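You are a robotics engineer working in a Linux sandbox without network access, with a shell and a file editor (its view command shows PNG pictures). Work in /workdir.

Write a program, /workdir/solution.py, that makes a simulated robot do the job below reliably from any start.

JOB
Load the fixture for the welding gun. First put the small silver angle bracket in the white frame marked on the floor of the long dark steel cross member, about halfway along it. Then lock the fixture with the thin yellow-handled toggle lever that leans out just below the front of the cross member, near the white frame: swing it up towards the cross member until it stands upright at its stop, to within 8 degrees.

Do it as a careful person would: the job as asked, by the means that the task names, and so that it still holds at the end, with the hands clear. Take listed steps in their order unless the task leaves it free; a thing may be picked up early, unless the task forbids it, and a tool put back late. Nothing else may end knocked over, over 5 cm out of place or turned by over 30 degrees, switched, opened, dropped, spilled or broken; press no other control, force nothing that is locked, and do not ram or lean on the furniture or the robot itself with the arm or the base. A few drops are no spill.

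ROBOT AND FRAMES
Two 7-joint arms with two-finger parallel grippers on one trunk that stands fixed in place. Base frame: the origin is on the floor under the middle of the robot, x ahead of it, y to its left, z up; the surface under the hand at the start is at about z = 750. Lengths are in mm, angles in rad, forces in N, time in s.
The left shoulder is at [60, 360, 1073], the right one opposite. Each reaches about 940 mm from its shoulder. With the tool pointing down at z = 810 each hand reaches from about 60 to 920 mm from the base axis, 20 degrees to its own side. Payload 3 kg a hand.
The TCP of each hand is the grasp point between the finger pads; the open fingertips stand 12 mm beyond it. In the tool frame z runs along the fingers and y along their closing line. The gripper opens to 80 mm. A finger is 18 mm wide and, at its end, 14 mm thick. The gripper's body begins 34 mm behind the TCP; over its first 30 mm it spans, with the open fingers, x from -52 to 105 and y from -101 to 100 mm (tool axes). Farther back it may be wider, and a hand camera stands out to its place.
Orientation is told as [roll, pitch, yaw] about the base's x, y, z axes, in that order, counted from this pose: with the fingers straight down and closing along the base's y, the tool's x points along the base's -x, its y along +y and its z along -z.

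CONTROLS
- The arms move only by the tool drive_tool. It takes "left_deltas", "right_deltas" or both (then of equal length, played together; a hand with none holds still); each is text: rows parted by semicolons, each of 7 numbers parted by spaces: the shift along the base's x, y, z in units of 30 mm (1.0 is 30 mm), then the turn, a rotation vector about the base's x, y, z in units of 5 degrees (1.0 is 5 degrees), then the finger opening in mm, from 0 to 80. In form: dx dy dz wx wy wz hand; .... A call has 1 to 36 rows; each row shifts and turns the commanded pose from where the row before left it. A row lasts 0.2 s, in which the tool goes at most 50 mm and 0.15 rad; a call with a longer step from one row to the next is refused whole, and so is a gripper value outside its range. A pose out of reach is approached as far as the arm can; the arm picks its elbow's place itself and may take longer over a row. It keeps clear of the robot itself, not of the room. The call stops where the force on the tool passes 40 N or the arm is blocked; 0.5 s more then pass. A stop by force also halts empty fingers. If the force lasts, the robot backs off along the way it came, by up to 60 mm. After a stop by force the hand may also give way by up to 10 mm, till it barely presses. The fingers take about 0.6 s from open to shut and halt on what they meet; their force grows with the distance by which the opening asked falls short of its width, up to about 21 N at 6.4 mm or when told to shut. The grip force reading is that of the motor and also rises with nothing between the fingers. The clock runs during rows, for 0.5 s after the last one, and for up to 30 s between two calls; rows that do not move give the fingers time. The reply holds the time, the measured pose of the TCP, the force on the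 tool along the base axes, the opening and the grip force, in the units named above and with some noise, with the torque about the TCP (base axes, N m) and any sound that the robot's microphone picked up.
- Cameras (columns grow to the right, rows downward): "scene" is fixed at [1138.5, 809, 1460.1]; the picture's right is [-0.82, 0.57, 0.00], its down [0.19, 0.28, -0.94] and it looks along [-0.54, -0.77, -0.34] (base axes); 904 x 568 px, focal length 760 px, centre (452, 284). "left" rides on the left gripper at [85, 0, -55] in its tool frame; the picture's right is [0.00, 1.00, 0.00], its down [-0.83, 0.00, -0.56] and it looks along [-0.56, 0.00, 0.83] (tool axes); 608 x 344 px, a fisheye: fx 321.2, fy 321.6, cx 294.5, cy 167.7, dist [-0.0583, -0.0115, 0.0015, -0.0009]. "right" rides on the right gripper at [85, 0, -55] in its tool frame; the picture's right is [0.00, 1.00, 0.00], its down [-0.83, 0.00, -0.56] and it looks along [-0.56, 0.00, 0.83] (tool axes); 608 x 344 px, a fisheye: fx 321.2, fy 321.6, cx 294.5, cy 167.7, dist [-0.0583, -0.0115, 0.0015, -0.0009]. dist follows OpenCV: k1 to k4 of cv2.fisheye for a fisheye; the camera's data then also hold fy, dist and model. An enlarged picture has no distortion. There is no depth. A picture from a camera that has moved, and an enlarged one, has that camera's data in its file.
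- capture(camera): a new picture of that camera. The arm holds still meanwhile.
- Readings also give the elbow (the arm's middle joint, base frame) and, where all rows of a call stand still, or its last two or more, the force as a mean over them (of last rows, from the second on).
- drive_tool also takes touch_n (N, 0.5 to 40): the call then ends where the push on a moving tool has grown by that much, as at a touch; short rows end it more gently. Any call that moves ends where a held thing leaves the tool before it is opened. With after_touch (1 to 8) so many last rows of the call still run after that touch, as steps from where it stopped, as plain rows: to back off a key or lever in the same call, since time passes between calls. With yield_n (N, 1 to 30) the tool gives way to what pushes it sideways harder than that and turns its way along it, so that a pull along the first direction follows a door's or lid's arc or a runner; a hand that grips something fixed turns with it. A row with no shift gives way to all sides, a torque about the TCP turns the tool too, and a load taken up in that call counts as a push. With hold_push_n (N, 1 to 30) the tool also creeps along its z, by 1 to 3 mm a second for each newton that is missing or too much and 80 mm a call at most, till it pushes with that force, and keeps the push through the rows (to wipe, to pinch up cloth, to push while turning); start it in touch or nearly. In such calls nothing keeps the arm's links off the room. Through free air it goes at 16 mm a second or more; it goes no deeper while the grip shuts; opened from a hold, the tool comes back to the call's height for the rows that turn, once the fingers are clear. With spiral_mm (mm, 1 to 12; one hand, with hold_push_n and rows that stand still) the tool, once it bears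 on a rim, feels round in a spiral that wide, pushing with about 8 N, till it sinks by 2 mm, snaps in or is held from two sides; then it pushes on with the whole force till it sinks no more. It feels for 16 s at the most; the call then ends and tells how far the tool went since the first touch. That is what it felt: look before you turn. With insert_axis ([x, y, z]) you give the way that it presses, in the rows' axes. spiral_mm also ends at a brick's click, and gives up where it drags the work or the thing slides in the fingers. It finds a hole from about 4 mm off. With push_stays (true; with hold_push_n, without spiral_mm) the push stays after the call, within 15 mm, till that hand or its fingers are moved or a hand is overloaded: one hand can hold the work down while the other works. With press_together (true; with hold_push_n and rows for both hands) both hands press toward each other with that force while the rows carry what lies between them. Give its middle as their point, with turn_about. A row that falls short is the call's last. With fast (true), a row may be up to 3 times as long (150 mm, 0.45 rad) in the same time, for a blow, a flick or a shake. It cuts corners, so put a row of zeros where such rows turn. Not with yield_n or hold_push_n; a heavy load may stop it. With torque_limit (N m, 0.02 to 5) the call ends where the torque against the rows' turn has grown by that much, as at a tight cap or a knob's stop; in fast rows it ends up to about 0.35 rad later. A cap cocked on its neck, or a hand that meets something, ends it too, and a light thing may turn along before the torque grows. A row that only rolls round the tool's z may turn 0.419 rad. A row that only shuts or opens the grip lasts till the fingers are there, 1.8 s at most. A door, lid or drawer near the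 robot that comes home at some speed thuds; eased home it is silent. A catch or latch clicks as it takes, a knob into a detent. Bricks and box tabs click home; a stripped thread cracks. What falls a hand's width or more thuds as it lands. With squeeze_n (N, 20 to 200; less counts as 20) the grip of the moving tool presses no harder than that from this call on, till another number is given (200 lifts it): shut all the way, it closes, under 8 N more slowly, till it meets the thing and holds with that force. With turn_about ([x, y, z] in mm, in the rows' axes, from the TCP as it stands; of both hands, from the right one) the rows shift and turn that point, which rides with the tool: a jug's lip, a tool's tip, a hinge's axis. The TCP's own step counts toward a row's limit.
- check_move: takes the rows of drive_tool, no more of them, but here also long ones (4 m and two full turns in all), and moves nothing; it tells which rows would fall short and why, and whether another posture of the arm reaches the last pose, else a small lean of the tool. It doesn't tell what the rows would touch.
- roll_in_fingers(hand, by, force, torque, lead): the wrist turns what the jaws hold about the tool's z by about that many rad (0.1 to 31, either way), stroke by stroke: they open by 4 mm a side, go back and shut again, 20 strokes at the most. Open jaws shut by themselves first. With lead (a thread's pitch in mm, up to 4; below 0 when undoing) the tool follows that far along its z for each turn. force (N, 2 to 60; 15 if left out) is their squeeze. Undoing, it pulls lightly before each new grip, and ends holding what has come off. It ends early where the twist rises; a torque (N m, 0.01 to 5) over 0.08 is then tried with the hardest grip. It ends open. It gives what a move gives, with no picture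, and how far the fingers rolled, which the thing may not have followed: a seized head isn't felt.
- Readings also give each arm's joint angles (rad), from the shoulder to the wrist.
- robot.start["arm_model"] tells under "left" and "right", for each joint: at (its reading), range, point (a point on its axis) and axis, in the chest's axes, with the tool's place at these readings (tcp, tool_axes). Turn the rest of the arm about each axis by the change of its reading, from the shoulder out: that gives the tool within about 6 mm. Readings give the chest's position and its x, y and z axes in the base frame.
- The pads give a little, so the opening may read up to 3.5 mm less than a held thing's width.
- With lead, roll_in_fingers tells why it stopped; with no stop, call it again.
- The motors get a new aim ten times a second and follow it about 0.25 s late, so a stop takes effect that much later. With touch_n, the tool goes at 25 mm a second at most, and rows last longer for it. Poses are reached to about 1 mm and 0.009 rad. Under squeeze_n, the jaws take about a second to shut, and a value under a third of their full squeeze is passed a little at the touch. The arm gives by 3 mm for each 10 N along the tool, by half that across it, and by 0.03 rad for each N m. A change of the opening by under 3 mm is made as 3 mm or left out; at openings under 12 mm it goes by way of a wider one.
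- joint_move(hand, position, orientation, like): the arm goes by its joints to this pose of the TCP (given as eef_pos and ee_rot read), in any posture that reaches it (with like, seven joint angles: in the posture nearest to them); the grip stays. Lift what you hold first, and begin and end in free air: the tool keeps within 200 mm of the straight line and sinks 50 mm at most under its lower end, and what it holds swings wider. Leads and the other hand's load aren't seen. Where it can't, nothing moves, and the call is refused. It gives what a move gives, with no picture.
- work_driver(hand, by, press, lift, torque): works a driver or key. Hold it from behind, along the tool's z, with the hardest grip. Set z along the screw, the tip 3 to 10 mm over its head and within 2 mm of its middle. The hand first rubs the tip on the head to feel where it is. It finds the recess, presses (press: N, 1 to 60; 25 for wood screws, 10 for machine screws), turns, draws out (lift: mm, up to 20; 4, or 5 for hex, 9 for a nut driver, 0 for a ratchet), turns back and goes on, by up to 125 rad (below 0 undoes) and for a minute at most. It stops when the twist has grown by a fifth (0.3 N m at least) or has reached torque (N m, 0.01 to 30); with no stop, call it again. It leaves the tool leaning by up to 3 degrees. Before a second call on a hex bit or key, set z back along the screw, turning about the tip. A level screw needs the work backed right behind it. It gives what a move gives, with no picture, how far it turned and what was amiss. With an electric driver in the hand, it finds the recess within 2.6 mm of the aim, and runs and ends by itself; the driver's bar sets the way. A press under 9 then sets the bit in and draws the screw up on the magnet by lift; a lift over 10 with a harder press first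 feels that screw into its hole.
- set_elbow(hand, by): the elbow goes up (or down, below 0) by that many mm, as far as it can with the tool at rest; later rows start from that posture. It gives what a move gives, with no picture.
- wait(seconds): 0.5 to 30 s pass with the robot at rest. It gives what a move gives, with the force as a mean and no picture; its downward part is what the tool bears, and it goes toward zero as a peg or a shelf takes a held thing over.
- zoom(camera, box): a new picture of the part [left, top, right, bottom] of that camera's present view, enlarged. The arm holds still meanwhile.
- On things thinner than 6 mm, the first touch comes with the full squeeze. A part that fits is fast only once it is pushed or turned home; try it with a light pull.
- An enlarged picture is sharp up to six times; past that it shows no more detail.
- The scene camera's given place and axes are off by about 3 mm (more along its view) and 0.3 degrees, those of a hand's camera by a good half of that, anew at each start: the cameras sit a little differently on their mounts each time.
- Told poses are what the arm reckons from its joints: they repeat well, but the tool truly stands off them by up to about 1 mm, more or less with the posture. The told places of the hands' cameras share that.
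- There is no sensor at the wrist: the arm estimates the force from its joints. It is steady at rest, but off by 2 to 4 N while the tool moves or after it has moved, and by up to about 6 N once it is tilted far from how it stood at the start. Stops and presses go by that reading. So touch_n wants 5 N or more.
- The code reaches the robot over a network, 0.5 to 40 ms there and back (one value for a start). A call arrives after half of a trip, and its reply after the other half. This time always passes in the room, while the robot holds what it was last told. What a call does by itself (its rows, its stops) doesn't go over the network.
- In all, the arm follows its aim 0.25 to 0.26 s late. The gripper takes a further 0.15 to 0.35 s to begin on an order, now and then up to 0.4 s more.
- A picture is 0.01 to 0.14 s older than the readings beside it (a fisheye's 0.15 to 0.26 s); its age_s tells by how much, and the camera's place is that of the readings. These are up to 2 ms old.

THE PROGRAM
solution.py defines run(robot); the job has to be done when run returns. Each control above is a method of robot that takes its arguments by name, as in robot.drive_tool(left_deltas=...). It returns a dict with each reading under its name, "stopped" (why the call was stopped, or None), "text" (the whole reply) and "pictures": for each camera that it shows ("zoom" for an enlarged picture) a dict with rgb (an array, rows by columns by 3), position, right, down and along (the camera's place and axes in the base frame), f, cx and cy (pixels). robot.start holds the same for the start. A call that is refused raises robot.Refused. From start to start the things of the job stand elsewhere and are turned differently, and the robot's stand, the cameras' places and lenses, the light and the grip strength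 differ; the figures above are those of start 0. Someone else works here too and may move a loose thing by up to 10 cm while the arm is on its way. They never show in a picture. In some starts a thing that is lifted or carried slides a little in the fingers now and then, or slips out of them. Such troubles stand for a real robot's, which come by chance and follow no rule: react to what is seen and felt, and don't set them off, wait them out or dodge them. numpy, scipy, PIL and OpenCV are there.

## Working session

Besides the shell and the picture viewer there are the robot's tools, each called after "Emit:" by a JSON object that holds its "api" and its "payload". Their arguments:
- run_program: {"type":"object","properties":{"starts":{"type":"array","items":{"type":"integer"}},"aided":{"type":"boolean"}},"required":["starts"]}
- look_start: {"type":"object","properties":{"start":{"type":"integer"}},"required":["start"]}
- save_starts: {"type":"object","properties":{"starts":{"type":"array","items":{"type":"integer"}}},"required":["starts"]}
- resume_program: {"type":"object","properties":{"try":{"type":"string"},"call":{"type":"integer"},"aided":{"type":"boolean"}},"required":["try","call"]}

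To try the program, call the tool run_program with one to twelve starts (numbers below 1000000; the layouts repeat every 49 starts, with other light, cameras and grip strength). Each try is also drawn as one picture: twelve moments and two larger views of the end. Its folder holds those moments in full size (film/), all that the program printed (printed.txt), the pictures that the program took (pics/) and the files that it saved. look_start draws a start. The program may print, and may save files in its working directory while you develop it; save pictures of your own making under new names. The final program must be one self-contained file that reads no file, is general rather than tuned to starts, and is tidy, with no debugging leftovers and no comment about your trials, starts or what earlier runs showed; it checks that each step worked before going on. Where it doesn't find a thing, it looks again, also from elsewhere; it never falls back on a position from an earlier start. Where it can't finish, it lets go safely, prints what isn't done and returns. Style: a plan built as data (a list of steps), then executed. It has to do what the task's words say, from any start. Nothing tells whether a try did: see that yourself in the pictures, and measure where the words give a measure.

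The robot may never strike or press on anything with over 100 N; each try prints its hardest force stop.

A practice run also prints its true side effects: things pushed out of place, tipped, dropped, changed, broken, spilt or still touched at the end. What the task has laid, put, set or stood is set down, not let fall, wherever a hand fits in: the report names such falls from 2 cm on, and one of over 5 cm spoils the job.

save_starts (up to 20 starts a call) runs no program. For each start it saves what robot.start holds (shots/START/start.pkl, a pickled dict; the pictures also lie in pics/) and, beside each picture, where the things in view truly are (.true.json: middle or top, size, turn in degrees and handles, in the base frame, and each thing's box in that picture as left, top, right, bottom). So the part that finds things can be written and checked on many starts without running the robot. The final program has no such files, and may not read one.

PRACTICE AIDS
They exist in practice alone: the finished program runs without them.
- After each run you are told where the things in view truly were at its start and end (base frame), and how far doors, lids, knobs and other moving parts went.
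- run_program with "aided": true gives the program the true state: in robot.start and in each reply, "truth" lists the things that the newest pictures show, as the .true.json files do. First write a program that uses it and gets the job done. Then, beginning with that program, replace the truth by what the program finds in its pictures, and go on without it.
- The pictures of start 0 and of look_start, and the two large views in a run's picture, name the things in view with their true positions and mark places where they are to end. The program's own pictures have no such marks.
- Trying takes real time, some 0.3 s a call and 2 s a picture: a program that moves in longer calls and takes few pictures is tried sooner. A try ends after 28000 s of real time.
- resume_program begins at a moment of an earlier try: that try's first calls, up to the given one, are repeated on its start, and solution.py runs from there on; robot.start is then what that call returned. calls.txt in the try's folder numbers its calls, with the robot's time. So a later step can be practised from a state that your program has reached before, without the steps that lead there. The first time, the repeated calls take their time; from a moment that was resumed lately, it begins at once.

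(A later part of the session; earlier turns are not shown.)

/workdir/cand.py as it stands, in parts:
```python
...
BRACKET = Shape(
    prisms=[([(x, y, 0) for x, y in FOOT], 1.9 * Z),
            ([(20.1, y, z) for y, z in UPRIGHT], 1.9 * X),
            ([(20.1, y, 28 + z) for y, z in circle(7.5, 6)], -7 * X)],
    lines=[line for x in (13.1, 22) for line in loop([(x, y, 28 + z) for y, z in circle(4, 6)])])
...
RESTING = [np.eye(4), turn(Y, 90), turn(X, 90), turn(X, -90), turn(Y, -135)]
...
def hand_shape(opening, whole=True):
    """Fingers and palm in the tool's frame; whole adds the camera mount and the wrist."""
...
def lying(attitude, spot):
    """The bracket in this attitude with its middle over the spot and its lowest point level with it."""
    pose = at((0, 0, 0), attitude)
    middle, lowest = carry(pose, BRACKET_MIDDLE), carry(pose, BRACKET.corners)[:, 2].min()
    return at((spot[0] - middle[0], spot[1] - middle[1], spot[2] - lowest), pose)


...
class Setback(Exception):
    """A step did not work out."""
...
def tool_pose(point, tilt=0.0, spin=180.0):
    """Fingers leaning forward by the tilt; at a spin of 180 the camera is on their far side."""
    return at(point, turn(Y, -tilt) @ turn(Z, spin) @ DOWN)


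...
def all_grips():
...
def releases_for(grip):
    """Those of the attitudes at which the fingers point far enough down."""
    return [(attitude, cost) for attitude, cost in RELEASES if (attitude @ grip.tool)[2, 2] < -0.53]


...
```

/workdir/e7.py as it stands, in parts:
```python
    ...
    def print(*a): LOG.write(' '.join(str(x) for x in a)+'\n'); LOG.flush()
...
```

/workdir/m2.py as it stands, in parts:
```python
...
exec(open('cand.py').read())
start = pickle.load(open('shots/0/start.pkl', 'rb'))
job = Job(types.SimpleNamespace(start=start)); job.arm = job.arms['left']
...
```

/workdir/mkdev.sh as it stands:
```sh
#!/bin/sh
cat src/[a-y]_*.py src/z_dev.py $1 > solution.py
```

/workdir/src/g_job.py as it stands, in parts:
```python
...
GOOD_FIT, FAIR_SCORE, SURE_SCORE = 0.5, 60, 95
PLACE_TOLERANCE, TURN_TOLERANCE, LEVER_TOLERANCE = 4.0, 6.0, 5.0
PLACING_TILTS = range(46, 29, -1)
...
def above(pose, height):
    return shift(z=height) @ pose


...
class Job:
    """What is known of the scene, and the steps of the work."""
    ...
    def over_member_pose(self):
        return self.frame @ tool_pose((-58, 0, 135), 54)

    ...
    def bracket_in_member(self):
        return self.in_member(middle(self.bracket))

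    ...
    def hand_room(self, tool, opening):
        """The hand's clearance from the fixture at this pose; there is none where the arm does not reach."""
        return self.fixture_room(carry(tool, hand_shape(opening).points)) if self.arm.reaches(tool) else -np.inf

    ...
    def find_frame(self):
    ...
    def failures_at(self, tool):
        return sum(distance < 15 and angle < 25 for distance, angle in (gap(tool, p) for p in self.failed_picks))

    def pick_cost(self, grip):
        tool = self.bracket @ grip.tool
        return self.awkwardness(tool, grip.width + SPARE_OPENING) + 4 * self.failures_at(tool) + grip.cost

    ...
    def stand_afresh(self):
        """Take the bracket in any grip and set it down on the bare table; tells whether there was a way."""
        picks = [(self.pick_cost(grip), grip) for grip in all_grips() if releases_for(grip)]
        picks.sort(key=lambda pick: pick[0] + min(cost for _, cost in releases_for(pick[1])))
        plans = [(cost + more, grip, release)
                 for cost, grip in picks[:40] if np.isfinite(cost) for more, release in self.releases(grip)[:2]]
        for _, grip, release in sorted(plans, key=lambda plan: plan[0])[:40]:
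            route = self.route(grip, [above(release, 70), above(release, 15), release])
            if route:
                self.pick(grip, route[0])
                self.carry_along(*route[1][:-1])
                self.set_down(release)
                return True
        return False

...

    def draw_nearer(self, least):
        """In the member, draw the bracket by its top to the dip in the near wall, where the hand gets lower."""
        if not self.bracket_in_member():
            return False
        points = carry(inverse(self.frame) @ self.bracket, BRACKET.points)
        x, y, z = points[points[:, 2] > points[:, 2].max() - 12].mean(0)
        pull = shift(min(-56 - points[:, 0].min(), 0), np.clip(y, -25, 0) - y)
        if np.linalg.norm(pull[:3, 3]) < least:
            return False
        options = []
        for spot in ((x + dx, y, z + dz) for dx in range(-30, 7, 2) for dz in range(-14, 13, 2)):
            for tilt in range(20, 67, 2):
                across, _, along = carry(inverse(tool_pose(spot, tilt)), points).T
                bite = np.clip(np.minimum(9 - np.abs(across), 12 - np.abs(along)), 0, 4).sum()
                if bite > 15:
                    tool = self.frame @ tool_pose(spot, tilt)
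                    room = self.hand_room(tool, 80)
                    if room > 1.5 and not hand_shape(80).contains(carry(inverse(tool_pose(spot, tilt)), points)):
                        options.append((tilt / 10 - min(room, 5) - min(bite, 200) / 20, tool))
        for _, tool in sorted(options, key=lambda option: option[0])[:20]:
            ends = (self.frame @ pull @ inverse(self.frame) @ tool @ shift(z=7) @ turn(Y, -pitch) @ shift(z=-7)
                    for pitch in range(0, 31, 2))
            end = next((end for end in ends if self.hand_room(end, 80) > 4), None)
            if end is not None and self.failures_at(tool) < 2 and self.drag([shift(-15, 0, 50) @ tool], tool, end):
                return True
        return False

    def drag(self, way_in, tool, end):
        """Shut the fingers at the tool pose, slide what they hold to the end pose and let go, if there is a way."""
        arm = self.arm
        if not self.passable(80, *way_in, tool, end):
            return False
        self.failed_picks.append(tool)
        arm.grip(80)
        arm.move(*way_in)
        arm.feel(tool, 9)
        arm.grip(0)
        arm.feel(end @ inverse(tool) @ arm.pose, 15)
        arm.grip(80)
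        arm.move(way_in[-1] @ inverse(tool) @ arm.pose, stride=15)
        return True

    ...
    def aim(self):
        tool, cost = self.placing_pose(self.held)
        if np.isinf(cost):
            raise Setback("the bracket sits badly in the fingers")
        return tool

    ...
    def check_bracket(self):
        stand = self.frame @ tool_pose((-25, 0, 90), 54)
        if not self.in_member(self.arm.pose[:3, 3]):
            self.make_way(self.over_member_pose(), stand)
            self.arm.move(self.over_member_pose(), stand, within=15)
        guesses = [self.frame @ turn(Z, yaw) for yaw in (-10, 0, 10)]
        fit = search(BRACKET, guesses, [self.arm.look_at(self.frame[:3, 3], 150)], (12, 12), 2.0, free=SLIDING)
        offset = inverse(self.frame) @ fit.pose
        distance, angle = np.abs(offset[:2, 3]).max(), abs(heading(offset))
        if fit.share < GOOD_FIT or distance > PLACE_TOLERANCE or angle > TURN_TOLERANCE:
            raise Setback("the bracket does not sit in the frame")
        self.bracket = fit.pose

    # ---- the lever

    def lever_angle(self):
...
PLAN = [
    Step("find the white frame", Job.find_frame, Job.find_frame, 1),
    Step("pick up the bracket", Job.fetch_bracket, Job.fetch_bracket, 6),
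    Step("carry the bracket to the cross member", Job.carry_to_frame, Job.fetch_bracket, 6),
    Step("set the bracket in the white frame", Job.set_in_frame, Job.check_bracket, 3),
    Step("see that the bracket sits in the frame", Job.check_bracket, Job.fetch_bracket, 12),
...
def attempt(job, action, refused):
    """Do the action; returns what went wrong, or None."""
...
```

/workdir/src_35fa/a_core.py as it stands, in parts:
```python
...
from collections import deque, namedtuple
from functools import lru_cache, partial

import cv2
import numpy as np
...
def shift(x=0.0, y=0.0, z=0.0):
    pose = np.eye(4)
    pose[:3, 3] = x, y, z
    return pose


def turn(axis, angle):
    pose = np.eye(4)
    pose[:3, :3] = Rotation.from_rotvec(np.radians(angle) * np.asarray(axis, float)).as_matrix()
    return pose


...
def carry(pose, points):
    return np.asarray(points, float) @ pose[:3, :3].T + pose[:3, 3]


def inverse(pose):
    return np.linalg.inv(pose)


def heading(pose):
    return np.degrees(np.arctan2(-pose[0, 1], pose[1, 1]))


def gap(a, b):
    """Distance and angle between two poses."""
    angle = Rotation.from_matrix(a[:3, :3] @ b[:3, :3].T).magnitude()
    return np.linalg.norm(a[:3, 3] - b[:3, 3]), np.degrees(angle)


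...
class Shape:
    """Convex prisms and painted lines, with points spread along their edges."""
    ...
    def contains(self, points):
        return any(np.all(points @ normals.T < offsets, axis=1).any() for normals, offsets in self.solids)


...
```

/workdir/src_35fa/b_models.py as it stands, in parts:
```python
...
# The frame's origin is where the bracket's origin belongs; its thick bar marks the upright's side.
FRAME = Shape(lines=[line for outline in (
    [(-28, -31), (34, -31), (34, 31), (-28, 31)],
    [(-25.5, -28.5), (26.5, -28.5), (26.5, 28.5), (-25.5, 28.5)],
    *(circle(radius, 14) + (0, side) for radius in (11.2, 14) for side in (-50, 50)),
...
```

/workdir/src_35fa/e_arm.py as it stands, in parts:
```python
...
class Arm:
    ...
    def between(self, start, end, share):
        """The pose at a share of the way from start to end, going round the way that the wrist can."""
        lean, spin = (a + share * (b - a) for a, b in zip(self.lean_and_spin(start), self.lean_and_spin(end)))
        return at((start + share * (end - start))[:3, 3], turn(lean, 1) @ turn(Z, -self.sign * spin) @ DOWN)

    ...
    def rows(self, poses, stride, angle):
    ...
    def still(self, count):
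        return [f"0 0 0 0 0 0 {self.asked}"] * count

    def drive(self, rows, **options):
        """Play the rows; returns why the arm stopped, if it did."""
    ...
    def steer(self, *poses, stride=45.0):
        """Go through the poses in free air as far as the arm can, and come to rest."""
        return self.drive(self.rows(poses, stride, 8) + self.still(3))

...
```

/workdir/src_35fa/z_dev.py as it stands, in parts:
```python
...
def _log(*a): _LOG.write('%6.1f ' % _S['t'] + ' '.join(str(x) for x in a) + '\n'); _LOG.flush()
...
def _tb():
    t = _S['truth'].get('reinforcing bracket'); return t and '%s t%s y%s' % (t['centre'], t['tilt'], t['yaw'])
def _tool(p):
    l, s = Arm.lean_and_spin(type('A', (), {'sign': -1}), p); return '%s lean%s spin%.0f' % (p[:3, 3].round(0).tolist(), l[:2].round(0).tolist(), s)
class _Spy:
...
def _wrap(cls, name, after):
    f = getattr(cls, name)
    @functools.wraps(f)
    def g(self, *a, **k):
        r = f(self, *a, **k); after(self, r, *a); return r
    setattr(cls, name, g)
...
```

```bash
cd /workdir && python3 - <<'EOF'
p='src/g_job.py'; s=open(p).read()
def rep(a,b):
    global s
    assert s.count(a)==1, (s.count(a), a)
    s=s.replace(a,b)
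a=s.index('    def draw_nearer(self, least):'); b=s.index('    def drag(self, way_in')
s=s[:a]+'''    def top_pinches(self):
        """Tool poses that take the top of the bracket in the member between the pads, best first."""
        points = carry(inverse(self.frame) @ self.bracket, BRACKET.points)
        top = points[points[:, 2] > points[:, 2].max() - 12].mean(0)
        options = []
        for x, z, tilt in product(range(-30, 7, 2), range(-14, 13, 2), range(20, 67, 2)):
            tool = tool_pose(top + (x, 0, z), tilt)
            local = carry(inverse(tool), points)
            bite = np.clip(np.minimum(9 - np.abs(local[:, 0]), 12 - np.abs(local[:, 2])), 0, 4).sum()
            room = self.hand_room(self.frame @ tool, 80) if bite > 8 else 0
            if room > 1 and not hand_shape(80).contains(local):
                options.append((tilt / 10 - min(room, 5) - min(bite, 200) / 20, self.frame @ tool))
        return [tool for _, tool in sorted(options, key=lambda option: option[0]) if self.failures_at(tool) < 2]

    def draw_nearer(self, least):
        """In the member, draw the bracket to the dip in the near wall, where the hand can get lower."""
        points = carry(inverse(self.frame) @ self.bracket, BRACKET.corners)
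        aside = points[:, 1].mean()
        pull = self.frame[:3, :3] @ (min(-60 - points[:, 0].min(), 0), np.clip(aside, -25, 0) - aside, 0)
        if not self.bracket_in_member() or np.linalg.norm(pull) < least:
            return False
        for tool in self.top_pinches()[:20]:
            ends = [shift(*pull) @ tool @ shift(z=7) @ turn(Y, -pitch) @ shift(z=-7) for pitch in range(0, 31, 2)]
            ends = [end for end in ends if self.hand_room(end, 80) > 4]
            if ends and self.drag([shift(-15, 0, 50) @ tool], tool, ends[0]):
                return True
        return False

'''+s[b:]
rep('''        picks = [(self.pick_cost(grip), grip) for grip in all_grips() if releases_for(grip)]
''','''        picks = [(self.pick_cost(grip), grip) for grip in all_grips() if releases_for(grip)]
''')
rep('''        if fit.share < GOOD_FIT or distance > PLACE_TOLERANCE or angle > TURN_TOLERANCE:
            raise Setback("the bracket does not sit in the frame")
        self.bracket = fit.pose
''','''        if fit.share < GOOD_FIT or distance > FRAME_LINE or angle > TURN_TOLERANCE:
            raise Setback("the bracket does not sit in the frame")
        self.bracket = fit.pose
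        if distance > PLACE_TOLERANCE and self.top_pinches():
            raise Setback("the bracket stands on the frame's line")
''')
rep('''PLACE_TOLERANCE, TURN_TOLERANCE, LEVER_TOLERANCE = 4.0, 6.0, 5.0''','''PLACE_TOLERANCE, FRAME_LINE, TURN_TOLERANCE, LEVER_TOLERANCE = 3.5, 6.0, 6.0, 5.0''')
open(p,'w').write(s)
p='src/a_core.py'; s=open(p).read()
rep('from functools import lru_cache, partial\n','from functools import lru_cache, partial\nfrom itertools import product\n')
open(p,'w').write(s)
EOF
cat src/[a-y]_*.py > cand.py
cat > m4.py <<'EOF'
import pickle, sys, types, time, numpy as np
from multiprocessing import Pool
exec(open('cand.py').read())
start = pickle.load(open('shots/0/start.pkl', 'rb'))
job = Job(types.SimpleNamespace(start=start)); job.arm = job.arms['left']
job.table = types.SimpleNamespace(height=lambda p: np.full(len(p), 750.0))
job.drag = lambda way, tool, end: True
job.frame = shift(971, float(sys.argv[1]), 1042)
def put(rest, yaw, near):
    p = lying(turn(Z, yaw) @ rest, (0, 0, 0)); return job.frame @ shift(near - carry(p, BRACKET.corners)[:, 0].min(), -5) @ p
def cell(a):
    i, yaw, near = a; job.bracket = put(RESTING[i], yaw, near)
    n = sum(np.isfinite(job.pick_cost(g)) for g in all_grips() if releases_for(g))
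    return '%d%s' % (min(n, 9), 'r' if job.draw_nearer(0) else '.')
yaws = range(-180, 180, 20)
with Pool(8) as P:
  for near in (-62, -45, -25):
    print('near', near, list(yaws))
    for i, name in ((0, 'foot'), (1, 'back'), (2, 'side'), (4, 'tent')):
        print('  %-5s' % name, ' '.join(P.map(cell, [(i, y, near) for y in yaws])))
EOF
nproc; time python3 m4.py 220
```

```text
2
near -62 [-180, -160, -140, -120, -100, -80, -60, -40, -20, 0, 20, 40, 60, 80, 100, 120, 140, 160]
  foot  0r 0r 0r 0r 0r 0r 0r 0r 1r 2r 0r 0r 0r 0r 0r 0r 0r 0r
  back  2r 0r 0r 0r 0r 0r 0r 0r 0r 0r 0r 0r 0r 0r 0r 0r 0r 0r
  side  0r 0r 1r 6r 8r 8r 0r 0r 0r 0r 0r 0r 0r 0r 0r 0r 0r 0r
  tent  0r 0r 0r 0r 0r 0r 0r 0r 1r 0r 0r 0r 0r 0r 0r 0r 0r 0r
near -45 [-180, -160, -140, -120, -100, -80, -60, -40, -20, 0, 20, 40, 60, 80, 100, 120, 140, 160]
  foot  6. 3r 0r 0r 2r 0r 0r 0r 0r 0r 0r 0r 0r 0r 0r 0r 0r 3r
  back  0r 0r 0r 0r 0r 0. 0. 0r 3r 4. 3r 0r 0r 0r 0r 0r 0r 0r
  side  0r 0r 0r 4r 5r 5r 0r 0r 0r 0r 0r 0r 0r 0r 0r 0r 0r 0r
  tent  0r 0r 0r 0r 0. 0. 0r 0r 0r 0r 0r 0r 0r 0. 0. 0r 0r 0r
near -25 [-180, -160, -140, -120, -100, -80, -60, -40, -20, 0, 20, 40, 60, 80, 100, 120, 140, 160]
  foot  2. 0r 0r 0r 0r 0r 0r 0r 0r 0r 0r 0r 0r 0r 0r 0r 0r 1r
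  back  0r 0r 0r 0r 0r 0. 0. 0r 1r 2. 0r 0r 0r 0. 0r 0r 0r 0r
  side  0r 0r 0r 2r 2r 2r 0r 0r 0r 0r 0r 0r 0r 0r 0r 0r 0r 0r
  tent  0r 0r 0r 0r 0. 0. 0r 0r 0r 0r 0r 0r 0r 0. 0. 0r 0r 0r
real	3m19.856s
user	6m31.030s
sys	0m0.289s
```

```bash
cd /workdir && python3 - <<'EOF'
p='src/g_job.py'; s=open(p).read()
def rep(a,b):
    global s
    assert s.count(a)==1, (s.count(a), a)
    s=s.replace(a,b)
rep('''    def top_pinches(self):
        """Tool poses that take the top of the bracket in the member between the pads, best first."""
        points = carry(inverse(self.frame) @ self.bracket, BRACKET.points)
        top = points[points[:, 2] > points[:, 2].max() - 12].mean(0)
''','''    def bracket_from_frame(self):
        """The bracket's edge points and the middle of its top, in the frame's own axes."""
        points = carry(inverse(self.frame) @ self.bracket, BRACKET.points)
        return points, points[points[:, 2] > points[:, 2].max() - 12].mean(0)

    def top_pinches(self):
        """Tool poses that take the top of the bracket in the member between the pads, best first."""
        points, top = self.bracket_from_frame()
''')
rep('''        points = carry(inverse(self.frame) @ self.bracket, BRACKET.corners)
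        aside = points[:, 1].mean()
        pull = self.frame[:3, :3] @ (min(-60 - points[:, 0].min(), 0), np.clip(aside, -25, 0) - aside, 0)
''','''        points, (x, y, _) = self.bracket_from_frame()
        pull = self.frame[:3, :3] @ (min(max(-60 - points[:, 0].min(), -22 - x), 0), np.clip(y, -25, 0) - y, 0)
''')
open(p,'w').write(s)
EOF
cat > p9.py <<'EOF'

def run(robot):
    robot = _Spy(robot)
    try: _stress(robot)
    except Exception: _log(traceback.format_exc()); raise
_wrap(Job, 'drag', lambda j, r, w, t, e: r and _log('   dragged', _tool(t), '->', _tool(e), 'now', _tool(j.arm.pose)))
def _where(job):
    _S['truth'].pop('reinforcing bracket', None); job.arm.robot.capture(camera=job.arm.side); return _tb()
def _plan(job, robot, first, last):
    actions = [s.action for s in PLAN]; index = actions.index(first); troubles = []
    while index <= actions.index(last):
        step = PLAN[index]; t = attempt(job, step.action, robot.Refused)
        if t is None: index += 1; continue
        troubles.append('slip' if isinstance(t, Mishap) else str(t)[-28:]); attempt(job, Job.put_aside, robot.Refused)
        if len([t for t in troubles if t != 'slip' and 'sit in' not in t]) > 2 or len(troubles) > 12: return False, troubles
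        index = actions.index(step.back_to)
    return True, troubles
def _stress(robot):
    job = Job(robot); rng = np.random.default_rng(int(abs(robot.start['left_eef_pos'][0] * 10)) + SEED)
    job.find_frame(); arm = job.arm
    for cycle in range(N):
        ok, tr = _plan(job, robot, Job.fetch_bracket, Job.carry_to_frame)
        if cycle: _log('## take out', ok, tr)
        if not ok: return
        path = [job.over_member_pose(), shift(-10, 0, 35) @ job.aim(), above(job.aim(), 8)]
        u = rng.uniform(*RANGE); k = int(u); here = arm.between(path[k], path[k + 1], u - k)
        arm.steer(*path[:k + 1], here)
        arm.asked = 72.0
        arm.drive(arm.still(2) + arm.rows([arm.between(here, path[k + 1], min(1, 15 / gap(here, path[k + 1])[0]))], 8, 8) + arm.still(4)); job.grip = None
        job.bracket = arm.pose @ job.held; job.failed_picks.clear()
        attempt(job, Job.put_aside, robot.Refused); land = _where(job); t0 = _S['t']
        ok, tr = _plan(job, robot, Job.check_bracket, Job.check_bracket)
        _log('##', cycle, 'u %.2f' % u, land, 'ok' if ok else 'FAILED', '%.0fs' % (_S['t'] - t0), tr, _where(job))
        if not ok: return
        job.failed_picks.clear()
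SEED, N, RANGE = 1, 4, (0.3, 1.7)
EOF
./mkdev.sh p9.py
```

```text
(no output)
```

Emit:
{"api": "run_program", "payload": {"starts": [3056,3276,3551,3221], "aided": true}}

```text
start 3056: the program ran to its end; ended at 292 s after 147 calls; force stops 0; side effects: none; picture: runs/042_start3056/film.png
truly, at the start (base frame, mm): reinforcing bracket middle [354.0, 100.0, 775.0], turned -90.0 degrees; white frame in the cross member top [970.0, 220.0, 1043.0], turned -90.0 degrees; yellow toggle lever middle [779.0, 116.0, 992.0], turned to 60.0 degrees (shut 0.0, open 60.0)
truly, at the end (base frame, mm): reinforcing bracket middle [970.0, 219.0, 1065.0], turned -90.0 degrees; white frame in the cross member top [970.0, 220.0, 1043.0], turned -90.0 degrees; yellow toggle lever middle [779.0, 116.0, 992.0], turned to 60.0 degrees (shut 0.0, open 60.0)
truly, parts that move: yellow toggle lever turns from 0 (shut) to 60 (open) degrees: 60 at the start, 60 to 60 on the way, 60 at the end; green weld button slides from 0 (shut) to 4 (open) mm: -0 at the start, -0 to -0 on the way, -0 at the end; inner left clamp arm turns from -3 (shut) to 100 (open) degrees: -0.4 at the start, -0.4 to -0.4 on the way, -0.4 at the end; upper electrode arm turns from -11 (shut) to 4 (open) degrees: 0 at the start, 0 to 0 on the way, 0 at the end; inner right clamp arm turns from -3 (shut) to 100 (open) degrees: -0.4 at the start, -0.4 to -0.4 on the way, -0.4 at the end; outer left clamp arm turns from -3 (shut) to 100 (open) degrees: -0.4 at the start, -0.4 to -0.4 on the way, -0.4 at the end

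start 3276: the program ran to its end; ended at 1001 s after 490 calls; force stops 0; side effects: none; picture: runs/042_start3276/film.png
truly, at the start (base frame, mm): reinforcing bracket middle [320.0, 160.0, 775.0], turned -90.0 degrees; white frame in the cross member top [970.0, 220.0, 1043.0], turned -90.0 degrees; yellow toggle lever middle [779.0, 116.0, 992.0], turned to 60.0 degrees (shut 0.0, open 60.0)
truly, at the end (base frame, mm): reinforcing bracket middle [977.0, 220.0, 1065.0], turned -89.0 degrees; white frame in the cross member top [970.0, 220.0, 1043.0], turned -90.0 degrees; yellow toggle lever middle [779.0, 116.0, 992.0], turned to 60.0 degrees (shut 0.0, open 60.0)
truly, parts that move: yellow toggle lever turns from 0 (shut) to 60 (open) degrees: 60 at the start, 60 to 60 on the way, 60 at the end; green weld button slides from 0 (shut) to 4 (open) mm: -0 at the start, -0 to -0 on the way, -0 at the end; inner left clamp arm turns from -3 (shut) to 100 (open) degrees: -0.4 at the start, -0.4 to -0.4 on the way, -0.4 at the end; upper electrode arm turns from -11 (shut) to 4 (open) degrees: 0 at the start, 0 to 0 on the way, 0 at the end; inner right clamp arm turns from -3 (shut) to 100 (open) degrees: -0.4 at the start, -0.4 to -0.4 on the way, -0.4 at the end; outer left clamp arm turns from -3 (shut) to 100 (open) degrees: -0.4 at the start, -0.4 to -0.4 on the way, -0.4 at the end

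start 3551: the program ran to its end; ended at 237 s after 128 calls; force stops 0; side effects: bracket was dropped, not set down; reinforcing bracket was let fall 6 cm into its place; picture: runs/042_start3551/film.png
truly, at the start (base frame, mm): reinforcing bracket middle [320.0, -53.0, 775.0], turned -90.0 degrees; white frame in the cross member top [970.0, 170.0, 1043.0], turned -90.0 degrees; yellow toggle lever middle [779.0, 66.0, 992.0], turned to 60.0 degrees (shut 0.0, open 60.0)
truly, at the end (base frame, mm): reinforcing bracket middle [970.0, 170.0, 1065.0], turned -89.0 degrees; white frame in the cross member top [970.0, 170.0, 1043.0], turned -90.0 degrees; yellow toggle lever middle [779.0, 66.0, 992.0], turned to 60.0 degrees (shut 0.0, open 60.0)
truly, parts that move: yellow toggle lever turns from 0 (shut) to 60 (open) degrees: 60 at the start, 60 to 60 on the way, 60 at the end; green weld button slides from 0 (shut) to 4 (open) mm: -0 at the start, -0 to -0 on the way, -0 at the end; white jaw button slides from 0 (shut) to 4 (open) mm: -0 at the start, -0 to -0 on the way, -0 at the end; inner left clamp arm turns from -3 (shut) to 100 (open) degrees: -0.4 at the start, -0.4 to -0.4 on the way, -0.4 at the end; clamp switch turns from 0 (shut) to 60 (open) degrees: 0 at the start, 0 to 0 on the way, 0 at the end; blue reset button slides from 0 (shut) to 4 (open) mm: -0 at the start, -0 to -0 on the way, -0 at the end; upper electrode arm turns from -11 (shut) to 4 (open) degrees: 0 at the start, 0 to 0 on the way, 0 at the end; inner right clamp arm turns from -3 (shut) to 100 (open) degrees: -0.4 at the start, -0.4 to -0.4 on the way, -0.4 at the end

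start 3221: the program ran to its end; ended at 998 s after 522 calls; force stops 0; side effects: none; picture: runs/042_start3221/film.png
truly, at the start (base frame, mm): reinforcing bracket middle [320.0, 269.0, 775.0], turned -90.0 degrees; white frame in the cross member top [970.0, 420.0, 1043.0], turned -90.0 degrees; yellow toggle lever middle [779.0, 316.0, 992.0], turned to 60.0 degrees (shut 0.0, open 60.0)
truly, at the end (base frame, mm): reinforcing bracket middle [472.0, 114.0, 752.0], turned -90.0 degrees; white frame in the cross member top [970.0, 420.0, 1043.0], turned -90.0 degrees; yellow toggle lever middle [779.0, 316.0, 992.0], turned to 60.0 degrees (shut 0.0, open 60.0)
truly, parts that move: yellow toggle lever turns from 0 (shut) to 60 (open) degrees: 60 at the start, 60 to 60 on the way, 60 at the end; inner right clamp arm turns from -3 (shut) to 100 (open) degrees: -0.4 at the start, -0.4 to -0.4 on the way, -0.4 at the end; clamp switch turns from 0 (shut) to 60 (open) degrees: 0 at the start, 0 to 0 on the way, 0 at the end; blue reset button slides from 0 (shut) to 4 (open) mm: -0 at the start, -0 to -0 on the way, -0 at the end; weld switch turns from 0 (shut) to 60 (open) degrees: 0 at the start, 0 to 0 on the way, 0 at the end; zero count button slides from 0 (shut) to 4 (open) mm: -0 at the start, -0 to -0 on the way, -0 at the end; program dial turns from 0 (shut) to 90 (open) degrees: 0 at the start, 0 to 0 on the way, 0 at the end; red stop button slides from 0 (shut) to 8 (open) mm: 0 at the start, 0 to 0 on the way, 0 at the end
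```

```bash
cd /workdir && for d in runs/042_*; do echo $d; grep -E "##|dragged|Error|stop:.*(limit|block)" $d/log.txt | cut -c1-220; done
```

```text
runs/042_start3056
 131.7    dragged [987.0, 221.0, 1095.0] lean[-0.0, -60.0] spin180 -> [952.0, 221.0, 1096.0] lean[-0.0, -52.0] spin180 now [936.0, 221.0, 1146.0] lean[-0.0, -52.0] spin180
 182.3 ## 0 u 1.61 [968.0, 219.0, 1065.0] t0 y-90.0 ok 105s ["t stands on the frame's line"] [970.0, 219.0, 1065.0] t0 y-90.0
 291.6 ## take out False ['nd cannot get at the bracket', 'nd cannot get at the bracket', 'nd cannot get at the bracket']
runs/042_start3221
 349.5 ## 0 u 0.74 [945.0, 420.0, 1065.0] t0 y-90.0 ok 129s ['et does not sit in the frame', 'slip'] [968.0, 421.0, 1065.0] t0 y-90.0
 393.9    dragged [988.0, 422.0, 1084.0] lean[0.0, -52.0] spin180 -> [952.0, 421.0, 1085.0] lean[0.0, -42.0] spin180 now [937.0, 421.0, 1135.0] lean[-0.0, -42.0] spin180
 435.1 ## take out True []
 532.9 ## 1 u 1.52 [926.0, 418.0, 1065.0] t0 y-93.0 ok 81s ['et does not sit in the frame'] [971.0, 420.0, 1065.0] t0 y-90.0
 998.2 ## take out False ['nd cannot get at the bracket', 'slip', 'slip', 'slip', 'pose is now the measured one', 'heir way down to the bracket']
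runs/042_start3276
 245.2    dragged [980.0, 219.0, 1092.0] lean[0.0, -54.0] spin180 -> [950.0, 219.0, 1092.0] lean[0.0, -50.0] spin180 now [935.0, 219.0, 1142.0] lean[0.0, -50.0] spin180
 297.1 ## 0 u 1.08 [962.0, 220.0, 1065.0] t0 y-91.0 ok 109s ['et does not sit in the frame'] [968.0, 220.0, 1065.0] t0 y-90.0
 336.5    dragged [987.0, 220.0, 1095.0] lean[0.0, -60.0] spin180 -> [951.0, 220.0, 1096.0] lean[0.0, -52.0] spin180 now [936.0, 220.0, 1147.0] lean[-0.0, -52.0] spin180
 376.9 ## take out True []
 457.9    dragged [983.0, 220.0, 1092.0] lean[0.0, -56.0] spin180 -> [952.0, 219.0, 1093.0] lean[0.0, -50.0] spin180 now [937.0, 220.0, 1142.0] lean[0.0, -50.0] spin180
 517.5 ## 1 u 1.04 [963.0, 219.0, 1065.0] t0 y-89.0 ok 126s ['et does not sit in the frame'] [969.0, 220.0, 1065.0] t0 y-90.0
 603.4    dragged [988.0, 220.0, 1095.0] lean[0.0, -62.0] spin180 -> [951.0, 220.0, 1096.0] lean[0.0, -52.0] spin180 now [935.0, 219.0, 1147.0] lean[0.0, -52.0] spin180
 646.1 ## take out True ['nd cannot get at the bracket']
 723.0    dragged [983.0, 219.0, 1093.0] lean[0.0, -56.0] spin180 -> [951.0, 219.0, 1093.0] lean[0.0, -50.0] spin180 now [935.0, 218.0, 1144.0] lean[0.0, -50.0] spin180
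 776.6 ## 2 u 1.16 [964.0, 219.0, 1065.0] t0 y-90.0 ok 116s ['et does not sit in the frame'] [969.0, 220.0, 1065.0] t0 y-90.0
 815.5    dragged [989.0, 220.0, 1094.0] lean[0.0, -62.0] spin180 -> [951.0, 220.0, 1095.0] lean[0.0, -50.0] spin180 now [936.0, 219.0, 1144.0] lean[0.0, -50.0] spin180
 859.5 ## take out True []
1000.8 ## 3 u 1.63 [977.0, 220.0, 1065.0] t0 y-89.0 FAILED 127s ['et does not sit in the frame', 'nd cannot get at the bracket', 'nd cannot get at the bracket', 'nd cannot get at the bracket'] [977.0, 220.0, 1065.0] t0 y
runs/042_start3551
 138.4 ## 0 u 0.42 [929.0, 171.0, 1065.0] t0 y-90.0 ok 66s ['et does not sit in the frame'] [970.0, 170.0, 1065.0] t0 y-89.0
 236.8 ## take out False ['nd cannot get at the bracket', 'nd cannot get at the bracket', 'nd cannot get at the bracket']
```

```bash
cd /workdir && grep -v -E "legs|check:" runs/042_start3056/log.txt | sed -n 14,32p | cut -c1-200; echo; awk '$1>533' runs/042_start3221/log.txt | grep -v -E "legs|check:|search" | cut -c1-210 | head -48
```

```text
  77.0 == put_aside ok  [0.5, -0.7, 0.1, 2.4, -0.2, 1.1, -2.4] (7s real)
  82.2   search bracket 3 1 [968.1, 221.4, 1066.9] t0.0 y-90.0 0.63 102
  82.2 == check_bracket the bracket stands on the frame's line  last fit [968.1, 221.4, 1066.9] t0.0 y-90.0 0.63 | true [968.0, 219.0, 1065.0] t0 y-90.0 [0.1, 0.8, 0.1, 1.0, -0.5, 0.4, -2.6] (6s real)
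  92.5 == put_aside ok  [0.6, -0.7, 0.1, 2.4, -0.2, 1.1, -2.4] (8s real)
 100.8   search bracket 180 2 [969.5, 221.3, 1064.9] t1.0 y-89.8 0.67 121
 100.8 found [969.5, 221.3, 1064.9] t1.0 y-89.8 | true [968.0, 219.0, 1065.0] t0 y-90.0
 131.7    dragged [987.0, 221.0, 1095.0] lean[-0.0, -60.0] spin180 -> [952.0, 221.0, 1096.0] lean[-0.0, -52.0] spin180 now [936.0, 221.0, 1146.0] lean[-0.0, -52.0] spin180
 136.8   search bracket 180 2 [928.4, 241.7, 1064.7] t0.6 y-90.1 0.64 99
 136.8 found [928.4, 241.7, 1064.7] t0.6 y-90.1 | true [927.0, 239.0, 1065.0] t0 y-90.0
 136.8 route [946.0, 242.0, 1081.0] lean[0.0, -46.0] spin180 w 50 -> [974.0, 222.0, 1124.0] lean[-0.0, -55.0] spin180 1 1 cost 2.6
 157.6   search bracket 1 1 [927.4, 241.4, 1063.2] t0.4 y-90.0 0.77 120
 157.6 track [927.4, 241.4, 1063.3] t0.5 y-90.0 0.78 | true [927.0, 239.0, 1065.0] t0 y-90.0
 163.0   search bracket 1 1 [927.8, 241.7, 1064.8] t0.3 y-90.1 0.73 133
 163.0 track [927.8, 241.7, 1064.8] t0.3 y-90.1 0.73 | true [927.0, 239.0, 1065.0] t0 y-90.0
 170.3 == fetch_bracket ok  [0.1, 1.0, 0.1, 0.7, -0.5, 0.4, -2.7] (96s real)
 170.3 == carry_to_frame ok [ 971.7  222.  1044.9] y-0.1 0.44 [0.1, 1.0, 0.1, 0.7, -0.5, 0.4, -2.7] (0s real)
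 173.3   search bracket 31 1 [970.5, 223.6, 1082.0] t17.4 y-89.1 0.71 118
 173.3 held [970.5, 223.6, 1082.0] t17.4 y-89.1 0.71 | true [970.0, 221.0, 1082.0] t17 y-89.0 cost 8.0 th0 38.4 o 49.6
 175.1   search bracket 31 1 [967.7, 221.8, 1078.0] t15.7 y-90.1 0.68 110

 538.4 found [970.4, 420.9, 1065.3] t0.8 y-89.8 | true [971.0, 420.0, 1065.0] t0 y-90.0
 538.4 slid False [911.0, 461.0, 1181.0] lean[0.0, -54.0] spin180
 538.4 == fetch_bracket the hand cannot get at the bracket  last fit [971.1, 420.1, 1063.3] t90.5 y90.5 0.45 | true [971.0, 420.0, 1065.0] t0 y-90.0 [-0.1, 0.6, 0.0, 1.3, 0.2, 0.3, -3.4] (32s real)
 573.5 == put_aside ok  [0.5, -0.7, 0.1, 2.4, -0.2, 1.1, -2.4] (19s real)
 582.3 found [970.2, 421.3, 1065.9] t0.9 y-89.8 | true [971.0, 420.0, 1065.0] t0 y-90.0
 582.3 route [987.0, 421.0, 1082.0] lean[0.0, -51.0] spin180 w 50 -> [367.0, 18.0, 788.0] lean[0.0, -50.0] spin180 1 5 cost 2.9
 608.6 track [969.8, 420.8, 1064.2] t0.2 y-89.8 0.78 | true [971.0, 420.0, 1065.0] t0 y-90.0
 614.2 track [969.8, 420.6, 1065.5] t0.3 y-89.6 0.76 | true [971.0, 420.0, 1065.0] t0 y-90.0
 630.0   stop: stopped in row 9 (left hand): the force on the tool changed by as much as was asked; the c
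 632.1 let go [367.0, 18.0, 788.0] lean[0.0, -50.0] spin180 aim [367.2, 18.0, 787.7]
 647.4 found [351.5, 17.0, 773.7] t0.4 y-89.6 | true [351.0, 18.0, 772.0] t0 y-90.0
 647.4 route [369.0, 17.0, 790.0] lean[0.0, -46.0] spin181 w 50 -> [368.0, 28.0, 1180.0] lean[0.0, -42.0] spin180 2 3 cost 2.6
 658.6 track [351.2, 18.5, 771.8] t0.2 y-89.6 0.76 | true [351.0, 18.0, 772.0] t0 y-90.0
 664.5 track [351.2, 18.8, 772.7] t0.2 y-89.7 0.72 | true [351.0, 18.0, 772.0] t0 y-90.0
 669.9   stop: stopped in row 6 (left hand): the held thing left the tool; the commanded pose is now the 
 669.9   move failed [369.0, 17.0, 845.0] lean[0.0, -46.0] spin180 aim [369.0, 17.0, 845.0] lean[0.0, -46.0] spin181 [-0.044, 0.354, 0.995, 2.571, -1.857, 0.901, -0.616]
 671.9 == fetch_bracket the bracket slipped in or out of the fingers  last fit [347.5, 18.8, 772.9] t9.0 y-89.8 0.63 | true [351.0, 18.0, 772.0] t0 y-90.0 [-0.0, 0.4, 1.0, 2.6, -1.9, 0.9, -0.6] (108s real)
 678.8 == put_aside ok  [0.6, -0.7, 0.1, 2.4, -0.2, 1.1, -2.4] (4s real)
 693.8 found [396.8, 14.4, 774.0] t91.2 y-89.6 | true [397.0, 16.0, 772.0] t90 y-90.0
 693.8 route [377.0, 14.0, 790.0] lean[-0.0, 11.0] spin180 w 50 -> [341.0, 26.0, 771.0] lean[0.0, -50.0] spin180 2 4 cost 2.7
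 707.5 track [397.0, 16.6, 772.1] t90.2 y-89.6 0.67 | true [397.0, 16.0, 772.0] t90 y-90.0
 713.3 track [396.9, 16.8, 772.6] t90.2 y-89.7 0.62 | true [397.0, 16.0, 772.0] t90 y-90.0
 721.6   stop: stopped in row 9 (left hand): the held thing left the tool; the commanded pose is now the 
 721.6   move failed [343.0, 26.0, 842.0] lean[-0.0, -47.0] spin180 aim [341.0, 26.0, 786.0] lean[0.0, -50.0] spin180 [0.644, 0.18, 0.361, 2.618, -1.789, 0.738, -0.503]
 723.5 == fetch_bracket the bracket slipped in or out of the fingers  last fit [396.9, 16.8, 772.6] t90.2 y-89.6 0.62 | true [397.0, 16.0, 772.0] t90 y-90.0 [0.6, 0.2, 0.4, 2.6, -1.8, 0.7, -0.5] (48s real)
 730.9 == put_aside ok  [0.6, -0.7, 0.1, 2.4, -0.2, 1.1, -2.4] (5s real)
 745.7 found [311.5, 7.5, 775.0] t91.2 y-109.9 | true [311.0, 9.0, 772.0] t90 y-110.0
 745.7 route [294.0, 14.0, 791.0] lean[7.0, 20.0] spin160 w 50 -> [342.0, 28.0, 771.0] lean[0.0, -40.0] spin180 2 4 cost 3.6
 759.7 track [311.2, 10.1, 772.1] t90.7 y-109.6 0.65 | true [311.0, 9.0, 772.0] t90 y-110.0
 765.5 track [311.2, 9.9, 772.9] t89.8 y-109.5 0.62 | true [311.0, 9.0, 772.0] t90 y-110.0
 770.9   stop: stopped in row 5 (left hand): the held thing left the tool; the commanded pose is now the 
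 770.9   move failed [294.0, 14.0, 846.0] lean[7.0, 20.0] spin160 aim [294.0, 14.0, 846.0] lean[7.0, 20.0] spin160 [0.159, 0.264, 0.735, 2.456, 0.021, 0.805, -2.597]
 772.8 == fetch_bracket the bracket slipped in or out of the fingers  last fit [311.2, 9.9, 772.9] t89.7 y-109.5 0.61 | true [311.0, 9.0, 772.0] t90 y-110.0 [0.2, 0.3, 0.7, 2.5, 0.0, 0.8, -2.6] (54s real)
 780.6 == put_aside ok  [0.5, -0.7, 0.1, 2.4, -0.2, 1.1, -2.4] (5s real)
 795.6 found [297.8, 10.4, 775.1] t91.1 y-100.7 | true [297.0, 12.0, 772.0] t90 y-101.0
 795.6 route [278.0, 14.0, 791.0] lean[2.0, 11.0] spin169 w 50 -> [343.0, 28.0, 771.0] lean[0.0, -50.0] spin180 2 4 cost 2.8
 809.2 track [297.0, 13.1, 772.2] t90.4 y-100.4 0.68 | true [297.0, 12.0, 772.0] t90 y-101.0
 815.0 track [297.1, 12.9, 772.4] t90.4 y-100.4 0.60 | true [297.0, 12.0, 772.0] t90 y-101.0
 826.7   stop: stopped in row 8 (left hand): the force on the tool changed by as much as was asked; the c
 829.0 let go [343.0, 28.0, 774.0] lean[0.0, -50.0] spin180 aim [343.2, 28.0, 770.6]
 881.1 found [349.9, 26.5, 778.3] t0.8 y-90.1 | true [348.0, 27.0, 772.0] t0 y-90.0
 881.1 route [367.0, 27.0, 795.0] lean[-0.0, -47.0] spin180 w 50 -> [368.0, 28.0, 1180.0] lean[0.0, -42.0] spin180 2 3 cost 2.7
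 890.1 track [347.3, 27.5, 772.1] t0.2 y-90.1 0.77 | true [348.0, 27.0, 772.0] t0 y-90.0
 895.9 track [347.9, 27.8, 772.2] t0.2 y-90.1 0.71 | true [348.0, 27.0, 772.0] t0 y-90.0
 905.3 == fetch_bracket ok  [0.5, -0.6, 0.4, 2.5, -0.4, 0.8, -2.0] (232s real)
 906.6   stop: stopped in row 4 (left hand): the held thing left the tool; the commanded pose is now the 
 906.6   move failed [445.0, 151.0, 1180.0] lean[-0.0, -43.0] spin180 aim [560.0, 337.0, 1180.0] lean[0.0, -45.0] spin180 [0.417, -0.702, 0.134, 2.669, -0.525, 0.567, -2.238]
 906.6 == carry_to_frame stopped in row 4 (left hand): the held thing left the tool; the commanded pose is now the measured one [ 969.   421.1 1045.2] y0.1 0.61 [0.4, -0.7, 0.1, 2.7, -0.5, 0.6, -2.2] (2s real)
```

```bash
cd /workdir && python3 - <<'EOF'
p='src/g_job.py'; s=open(p).read()
def rep(a,b):
    global s
    assert s.count(a)==1, (s.count(a), a)
    s=s.replace(a,b)
rep('''PLACE_TOLERANCE, FRAME_LINE, TURN_TOLERANCE, LEVER_TOLERANCE = 3.5, 6.0, 6.0, 5.0''','''PLACE_TOLERANCE, TURN_TOLERANCE, LEVER_TOLERANCE = 4.0, 6.0, 5.0''')
rep('''        distance, angle = np.abs(offset[:2, 3]).max(), abs(heading(offset))
        if fit.share < GOOD_FIT or distance > FRAME_LINE or angle > TURN_TOLERANCE:
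            raise Setback("the bracket does not sit in the frame")
        self.bracket = fit.pose
        if distance > PLACE_TOLERANCE and self.top_pinches():
            raise Setback("the bracket stands on the frame's line")
''','''        foot = carry(offset, BRACKET.corners)[:, :2]
        if fit.share < GOOD_FIT or np.any((foot < np.min(OUTLINE, 0)) | (foot > np.max(OUTLINE, 0))):
            raise Setback("the bracket does not sit in the frame")
        self.bracket = fit.pose
        askew = np.abs(offset[:2, 3]).max() > PLACE_TOLERANCE or abs(heading(offset)) > TURN_TOLERANCE
        if askew and self.top_pinches():
            raise Setback("the bracket stands on the frame's line")
''')
open(p,'w').write(s)
p='src/b_models.py'; s=open(p).read()
rep('''FRAME = Shape(lines=[line for outline in (
    [(-28, -31), (34, -31), (34, 31), (-28, 31)],
''','''OUTLINE = [(-28, -31), (34, -31), (34, 31), (-28, 31)]
FRAME = Shape(lines=[line for outline in (
    OUTLINE,
''')
open(p,'w').write(s)
EOF
cat > p10.py <<'EOF'
_wrap(Job, 'drag', lambda j, r, w, t, e: r and _log('   dragged', _tool(t), '->', _tool(e), 'now', _tool(j.arm.pose)))
EOF
./mkdev.sh p10.py
```

```text
(no output)
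```

Emit:
{"api": "run_program", "payload": {"starts": [3166,3386,1967], "aided": true}}

```text
start 3166: the program ran to its end; ended at 108 s after 67 calls; force stops 0; side effects: none; picture: runs/043_start3166/film.png
truly, at the start (base frame, mm): reinforcing bracket middle [320.0, 11.0, 775.0], turned -90.0 degrees; white frame in the cross member top [970.0, 220.0, 1043.0], turned -90.0 degrees; yellow toggle lever middle [779.0, 116.0, 992.0], turned to 60.0 degrees (shut 0.0, open 60.0)
truly, at the end (base frame, mm): reinforcing bracket middle [969.0, 220.0, 1065.0], turned -90.0 degrees; white frame in the cross member top [970.0, 220.0, 1043.0], turned -90.0 degrees; yellow toggle lever middle [826.0, 116.0, 993.0], turned to -0.1 degrees (shut 0.0, open 60.0); steel cross member middle [970.0, 200.0, 1070.0], turned -90.0 degrees; worn electrode cap middle [530.0, 65.0, 761.0], turned -90.0 degrees; worn electrode cap middle [550.0, 20.0, 761.0], turned -90.0 degrees; worn electrode cap middle [530.0, -25.0, 761.0], turned -90.0 degrees
truly, parts that move: yellow toggle lever turns from 0 (shut) to 60 (open) degrees: 60 at the start, -0.1 to 60 on the way, -0.1 at the end; inner left clamp arm turns from -3 (shut) to 100 (open) degrees: -0.4 at the start, -0.4 to -0.4 on the way, -0.4 at the end; clamp switch turns from 0 (shut) to 60 (open) degrees: 0 at the start, 0 to 0 on the way, 0 at the end; blue reset button slides from 0 (shut) to 4 (open) mm: -0 at the start, -0 to -0 on the way, -0 at the end; upper electrode arm turns from -11 (shut) to 4 (open) degrees: 0 at the start, 0 to 0 on the way, 0 at the end; inner right clamp arm turns from -3 (shut) to 100 (open) degrees: -0.4 at the start, -0.4 to -0.4 on the way, -0.4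 at the end; outer left clamp arm turns from -3 (shut) to 100 (open) degrees: -0.4 at the start, -0.4 to -0.4 on the way, -0.4 at the end
The bracket is in the white frame and the lever is locked.

start 3386: the program ran to its end; ended at 107 s after 67 calls; force stops 0; side effects: none; picture: runs/043_start3386/film.png
truly, at the start (base frame, mm): reinforcing bracket middle [320.0, 27.0, 775.0], turned -90.0 degrees; white frame in the cross member top [970.0, 220.0, 1043.0], turned -90.0 degrees; yellow toggle lever middle [779.0, 116.0, 992.0], turned to 60.0 degrees (shut 0.0, open 60.0)
truly, at the end (base frame, mm): reinforcing bracket middle [968.0, 220.0, 1065.0], turned -90.0 degrees; white frame in the cross member top [970.0, 220.0, 1043.0], turned -90.0 degrees; yellow toggle lever middle [826.0, 116.0, 993.0], turned to -0.1 degrees (shut 0.0, open 60.0); steel cross member middle [970.0, 200.0, 1070.0], turned -90.0 degrees; worn electrode cap middle [530.0, 65.0, 761.0], turned -90.0 degrees; worn electrode cap middle [550.0, 20.0, 761.0], turned -90.0 degrees
truly, parts that move: yellow toggle lever turns from 0 (shut) to 60 (open) degrees: 60 at the start, -0.1 to 60 on the way, -0.1 at the end; inner left clamp arm turns from -3 (shut) to 100 (open) degrees: -0.4 at the start, -0.4 to -0.4 on the way, -0.4 at the end; clamp switch turns from 0 (shut) to 60 (open) degrees: 0 at the start, 0 to 0 on the way, 0 at the end; blue reset button slides from 0 (shut) to 4 (open) mm: -0 at the start, -0 to -0 on the way, -0 at the end; upper electrode arm turns from -11 (shut) to 4 (open) degrees: 0 at the start, 0 to 0 on the way, 0 at the end; inner right clamp arm turns from -3 (shut) to 100 (open) degrees: -0.4 at the start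, -0.4 to -0.4 on the way, -0.4 at the end; outer left clamp arm turns from -3 (shut) to 100 (open) degrees: -0.4 at the start, -0.4 to -0.4 on the way, -0.4 at the end
The bracket is in the white frame and the lever is locked.

start 1967: the program ran to its end; ended at 396 s after 291 calls; force stops 0; side effects: none; picture: runs/043_start1967/film.png
truly, at the start (base frame, mm): reinforcing bracket middle [251.0, 300.0, 775.0], turned -90.0 degrees; white frame in the cross member top [970.0, 420.0, 1043.0], turned -90.0 degrees; yellow toggle lever middle [779.0, 316.0, 992.0], turned to 60.0 degrees (shut 0.0, open 60.0)
truly, at the end (base frame, mm): reinforcing bracket middle [970.0, 420.0, 1065.0], turned -90.0 degrees; white frame in the cross member top [970.0, 420.0, 1043.0], turned -90.0 degrees; yellow toggle lever middle [826.0, 316.0, 993.0], turned to -0.1 degrees (shut 0.0, open 60.0); worn electrode cap middle [530.0, 265.0, 761.0], turned -90.0 degrees; steel cross member middle [970.0, 400.0, 1070.0], turned -90.0 degrees; worn electrode cap middle [550.0, 220.0, 761.0], turned -90.0 degrees
truly, parts that move: yellow toggle lever turns from 0 (shut) to 60 (open) degrees: 60 at the start, -0.1 to 60 on the way, -0.1 at the end; inner right clamp arm turns from -3 (shut) to 100 (open) degrees: -0.4 at the start, -0.4 to -0.4 on the way, -0.4 at the end; white jaw button slides from 0 (shut) to 4 (open) mm: -0 at the start, -0 to -0 on the way, -0 at the end; green weld button slides from 0 (shut) to 4 (open) mm: -0 at the start, -0 to -0 on the way, -0 at the end; clamp switch turns from 0 (shut) to 60 (open) degrees: 0 at the start, 0 to 0 on the way, 0 at the end; blue reset button slides from 0 (shut) to 4 (open) mm: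 -0 at the start, -0 to -0 on the way, -0 at the end; weld switch turns from 0 (shut) to 60 (open) degrees: 0 at the start, 0 to 0 on the way, 0 at the end; zero count button slides from 0 (shut) to 4 (open) mm: -0 at the start, -0 to -0 on the way, -0 at the end
Could not pick up the bracket: the bracket slipped in or out of the fingers
Could not pick up the bracket: the bracket slipped in or out of the fingers
Could not pick up the bracket: the bracket slipped in or out of the fingers
The bracket is in the white frame and the lever is locked.
```

```bash
cd /workdir && for d in runs/043_*; do echo $d; grep -E "dragged|Error|move failed .(8|9)[0-9][0-9]|== (set_in|check_br)|found .(8|9)[0-9][0-9]" $d/log.txt | cut -c1-170; done
```

```text
runs/043_start1967
 361.1 == set_in_frame ok  [0.0, 0.9, -0.2, 0.8, 0.3, 0.5, -3.4] (16s real)
 361.1 == check_bracket ok  [0.0, 0.9, -0.2, 0.8, 0.3, 0.5, -3.4] (2s real)
runs/043_start3166
  74.8 == set_in_frame ok  [0.1, 1.0, 0.0, 0.8, -0.3, 0.4, -2.8] (15s real)
  74.8 == check_bracket ok  [0.1, 1.0, 0.0, 0.8, -0.3, 0.4, -2.8] (2s real)
runs/043_start3386
  73.0 == set_in_frame ok  [0.2, 1.0, 0.0, 0.8, -0.3, 0.5, -2.7] (15s real)
  73.0 == check_bracket ok  [0.2, 1.0, 0.0, 0.8, -0.3, 0.5, -2.7] (2s real)
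```

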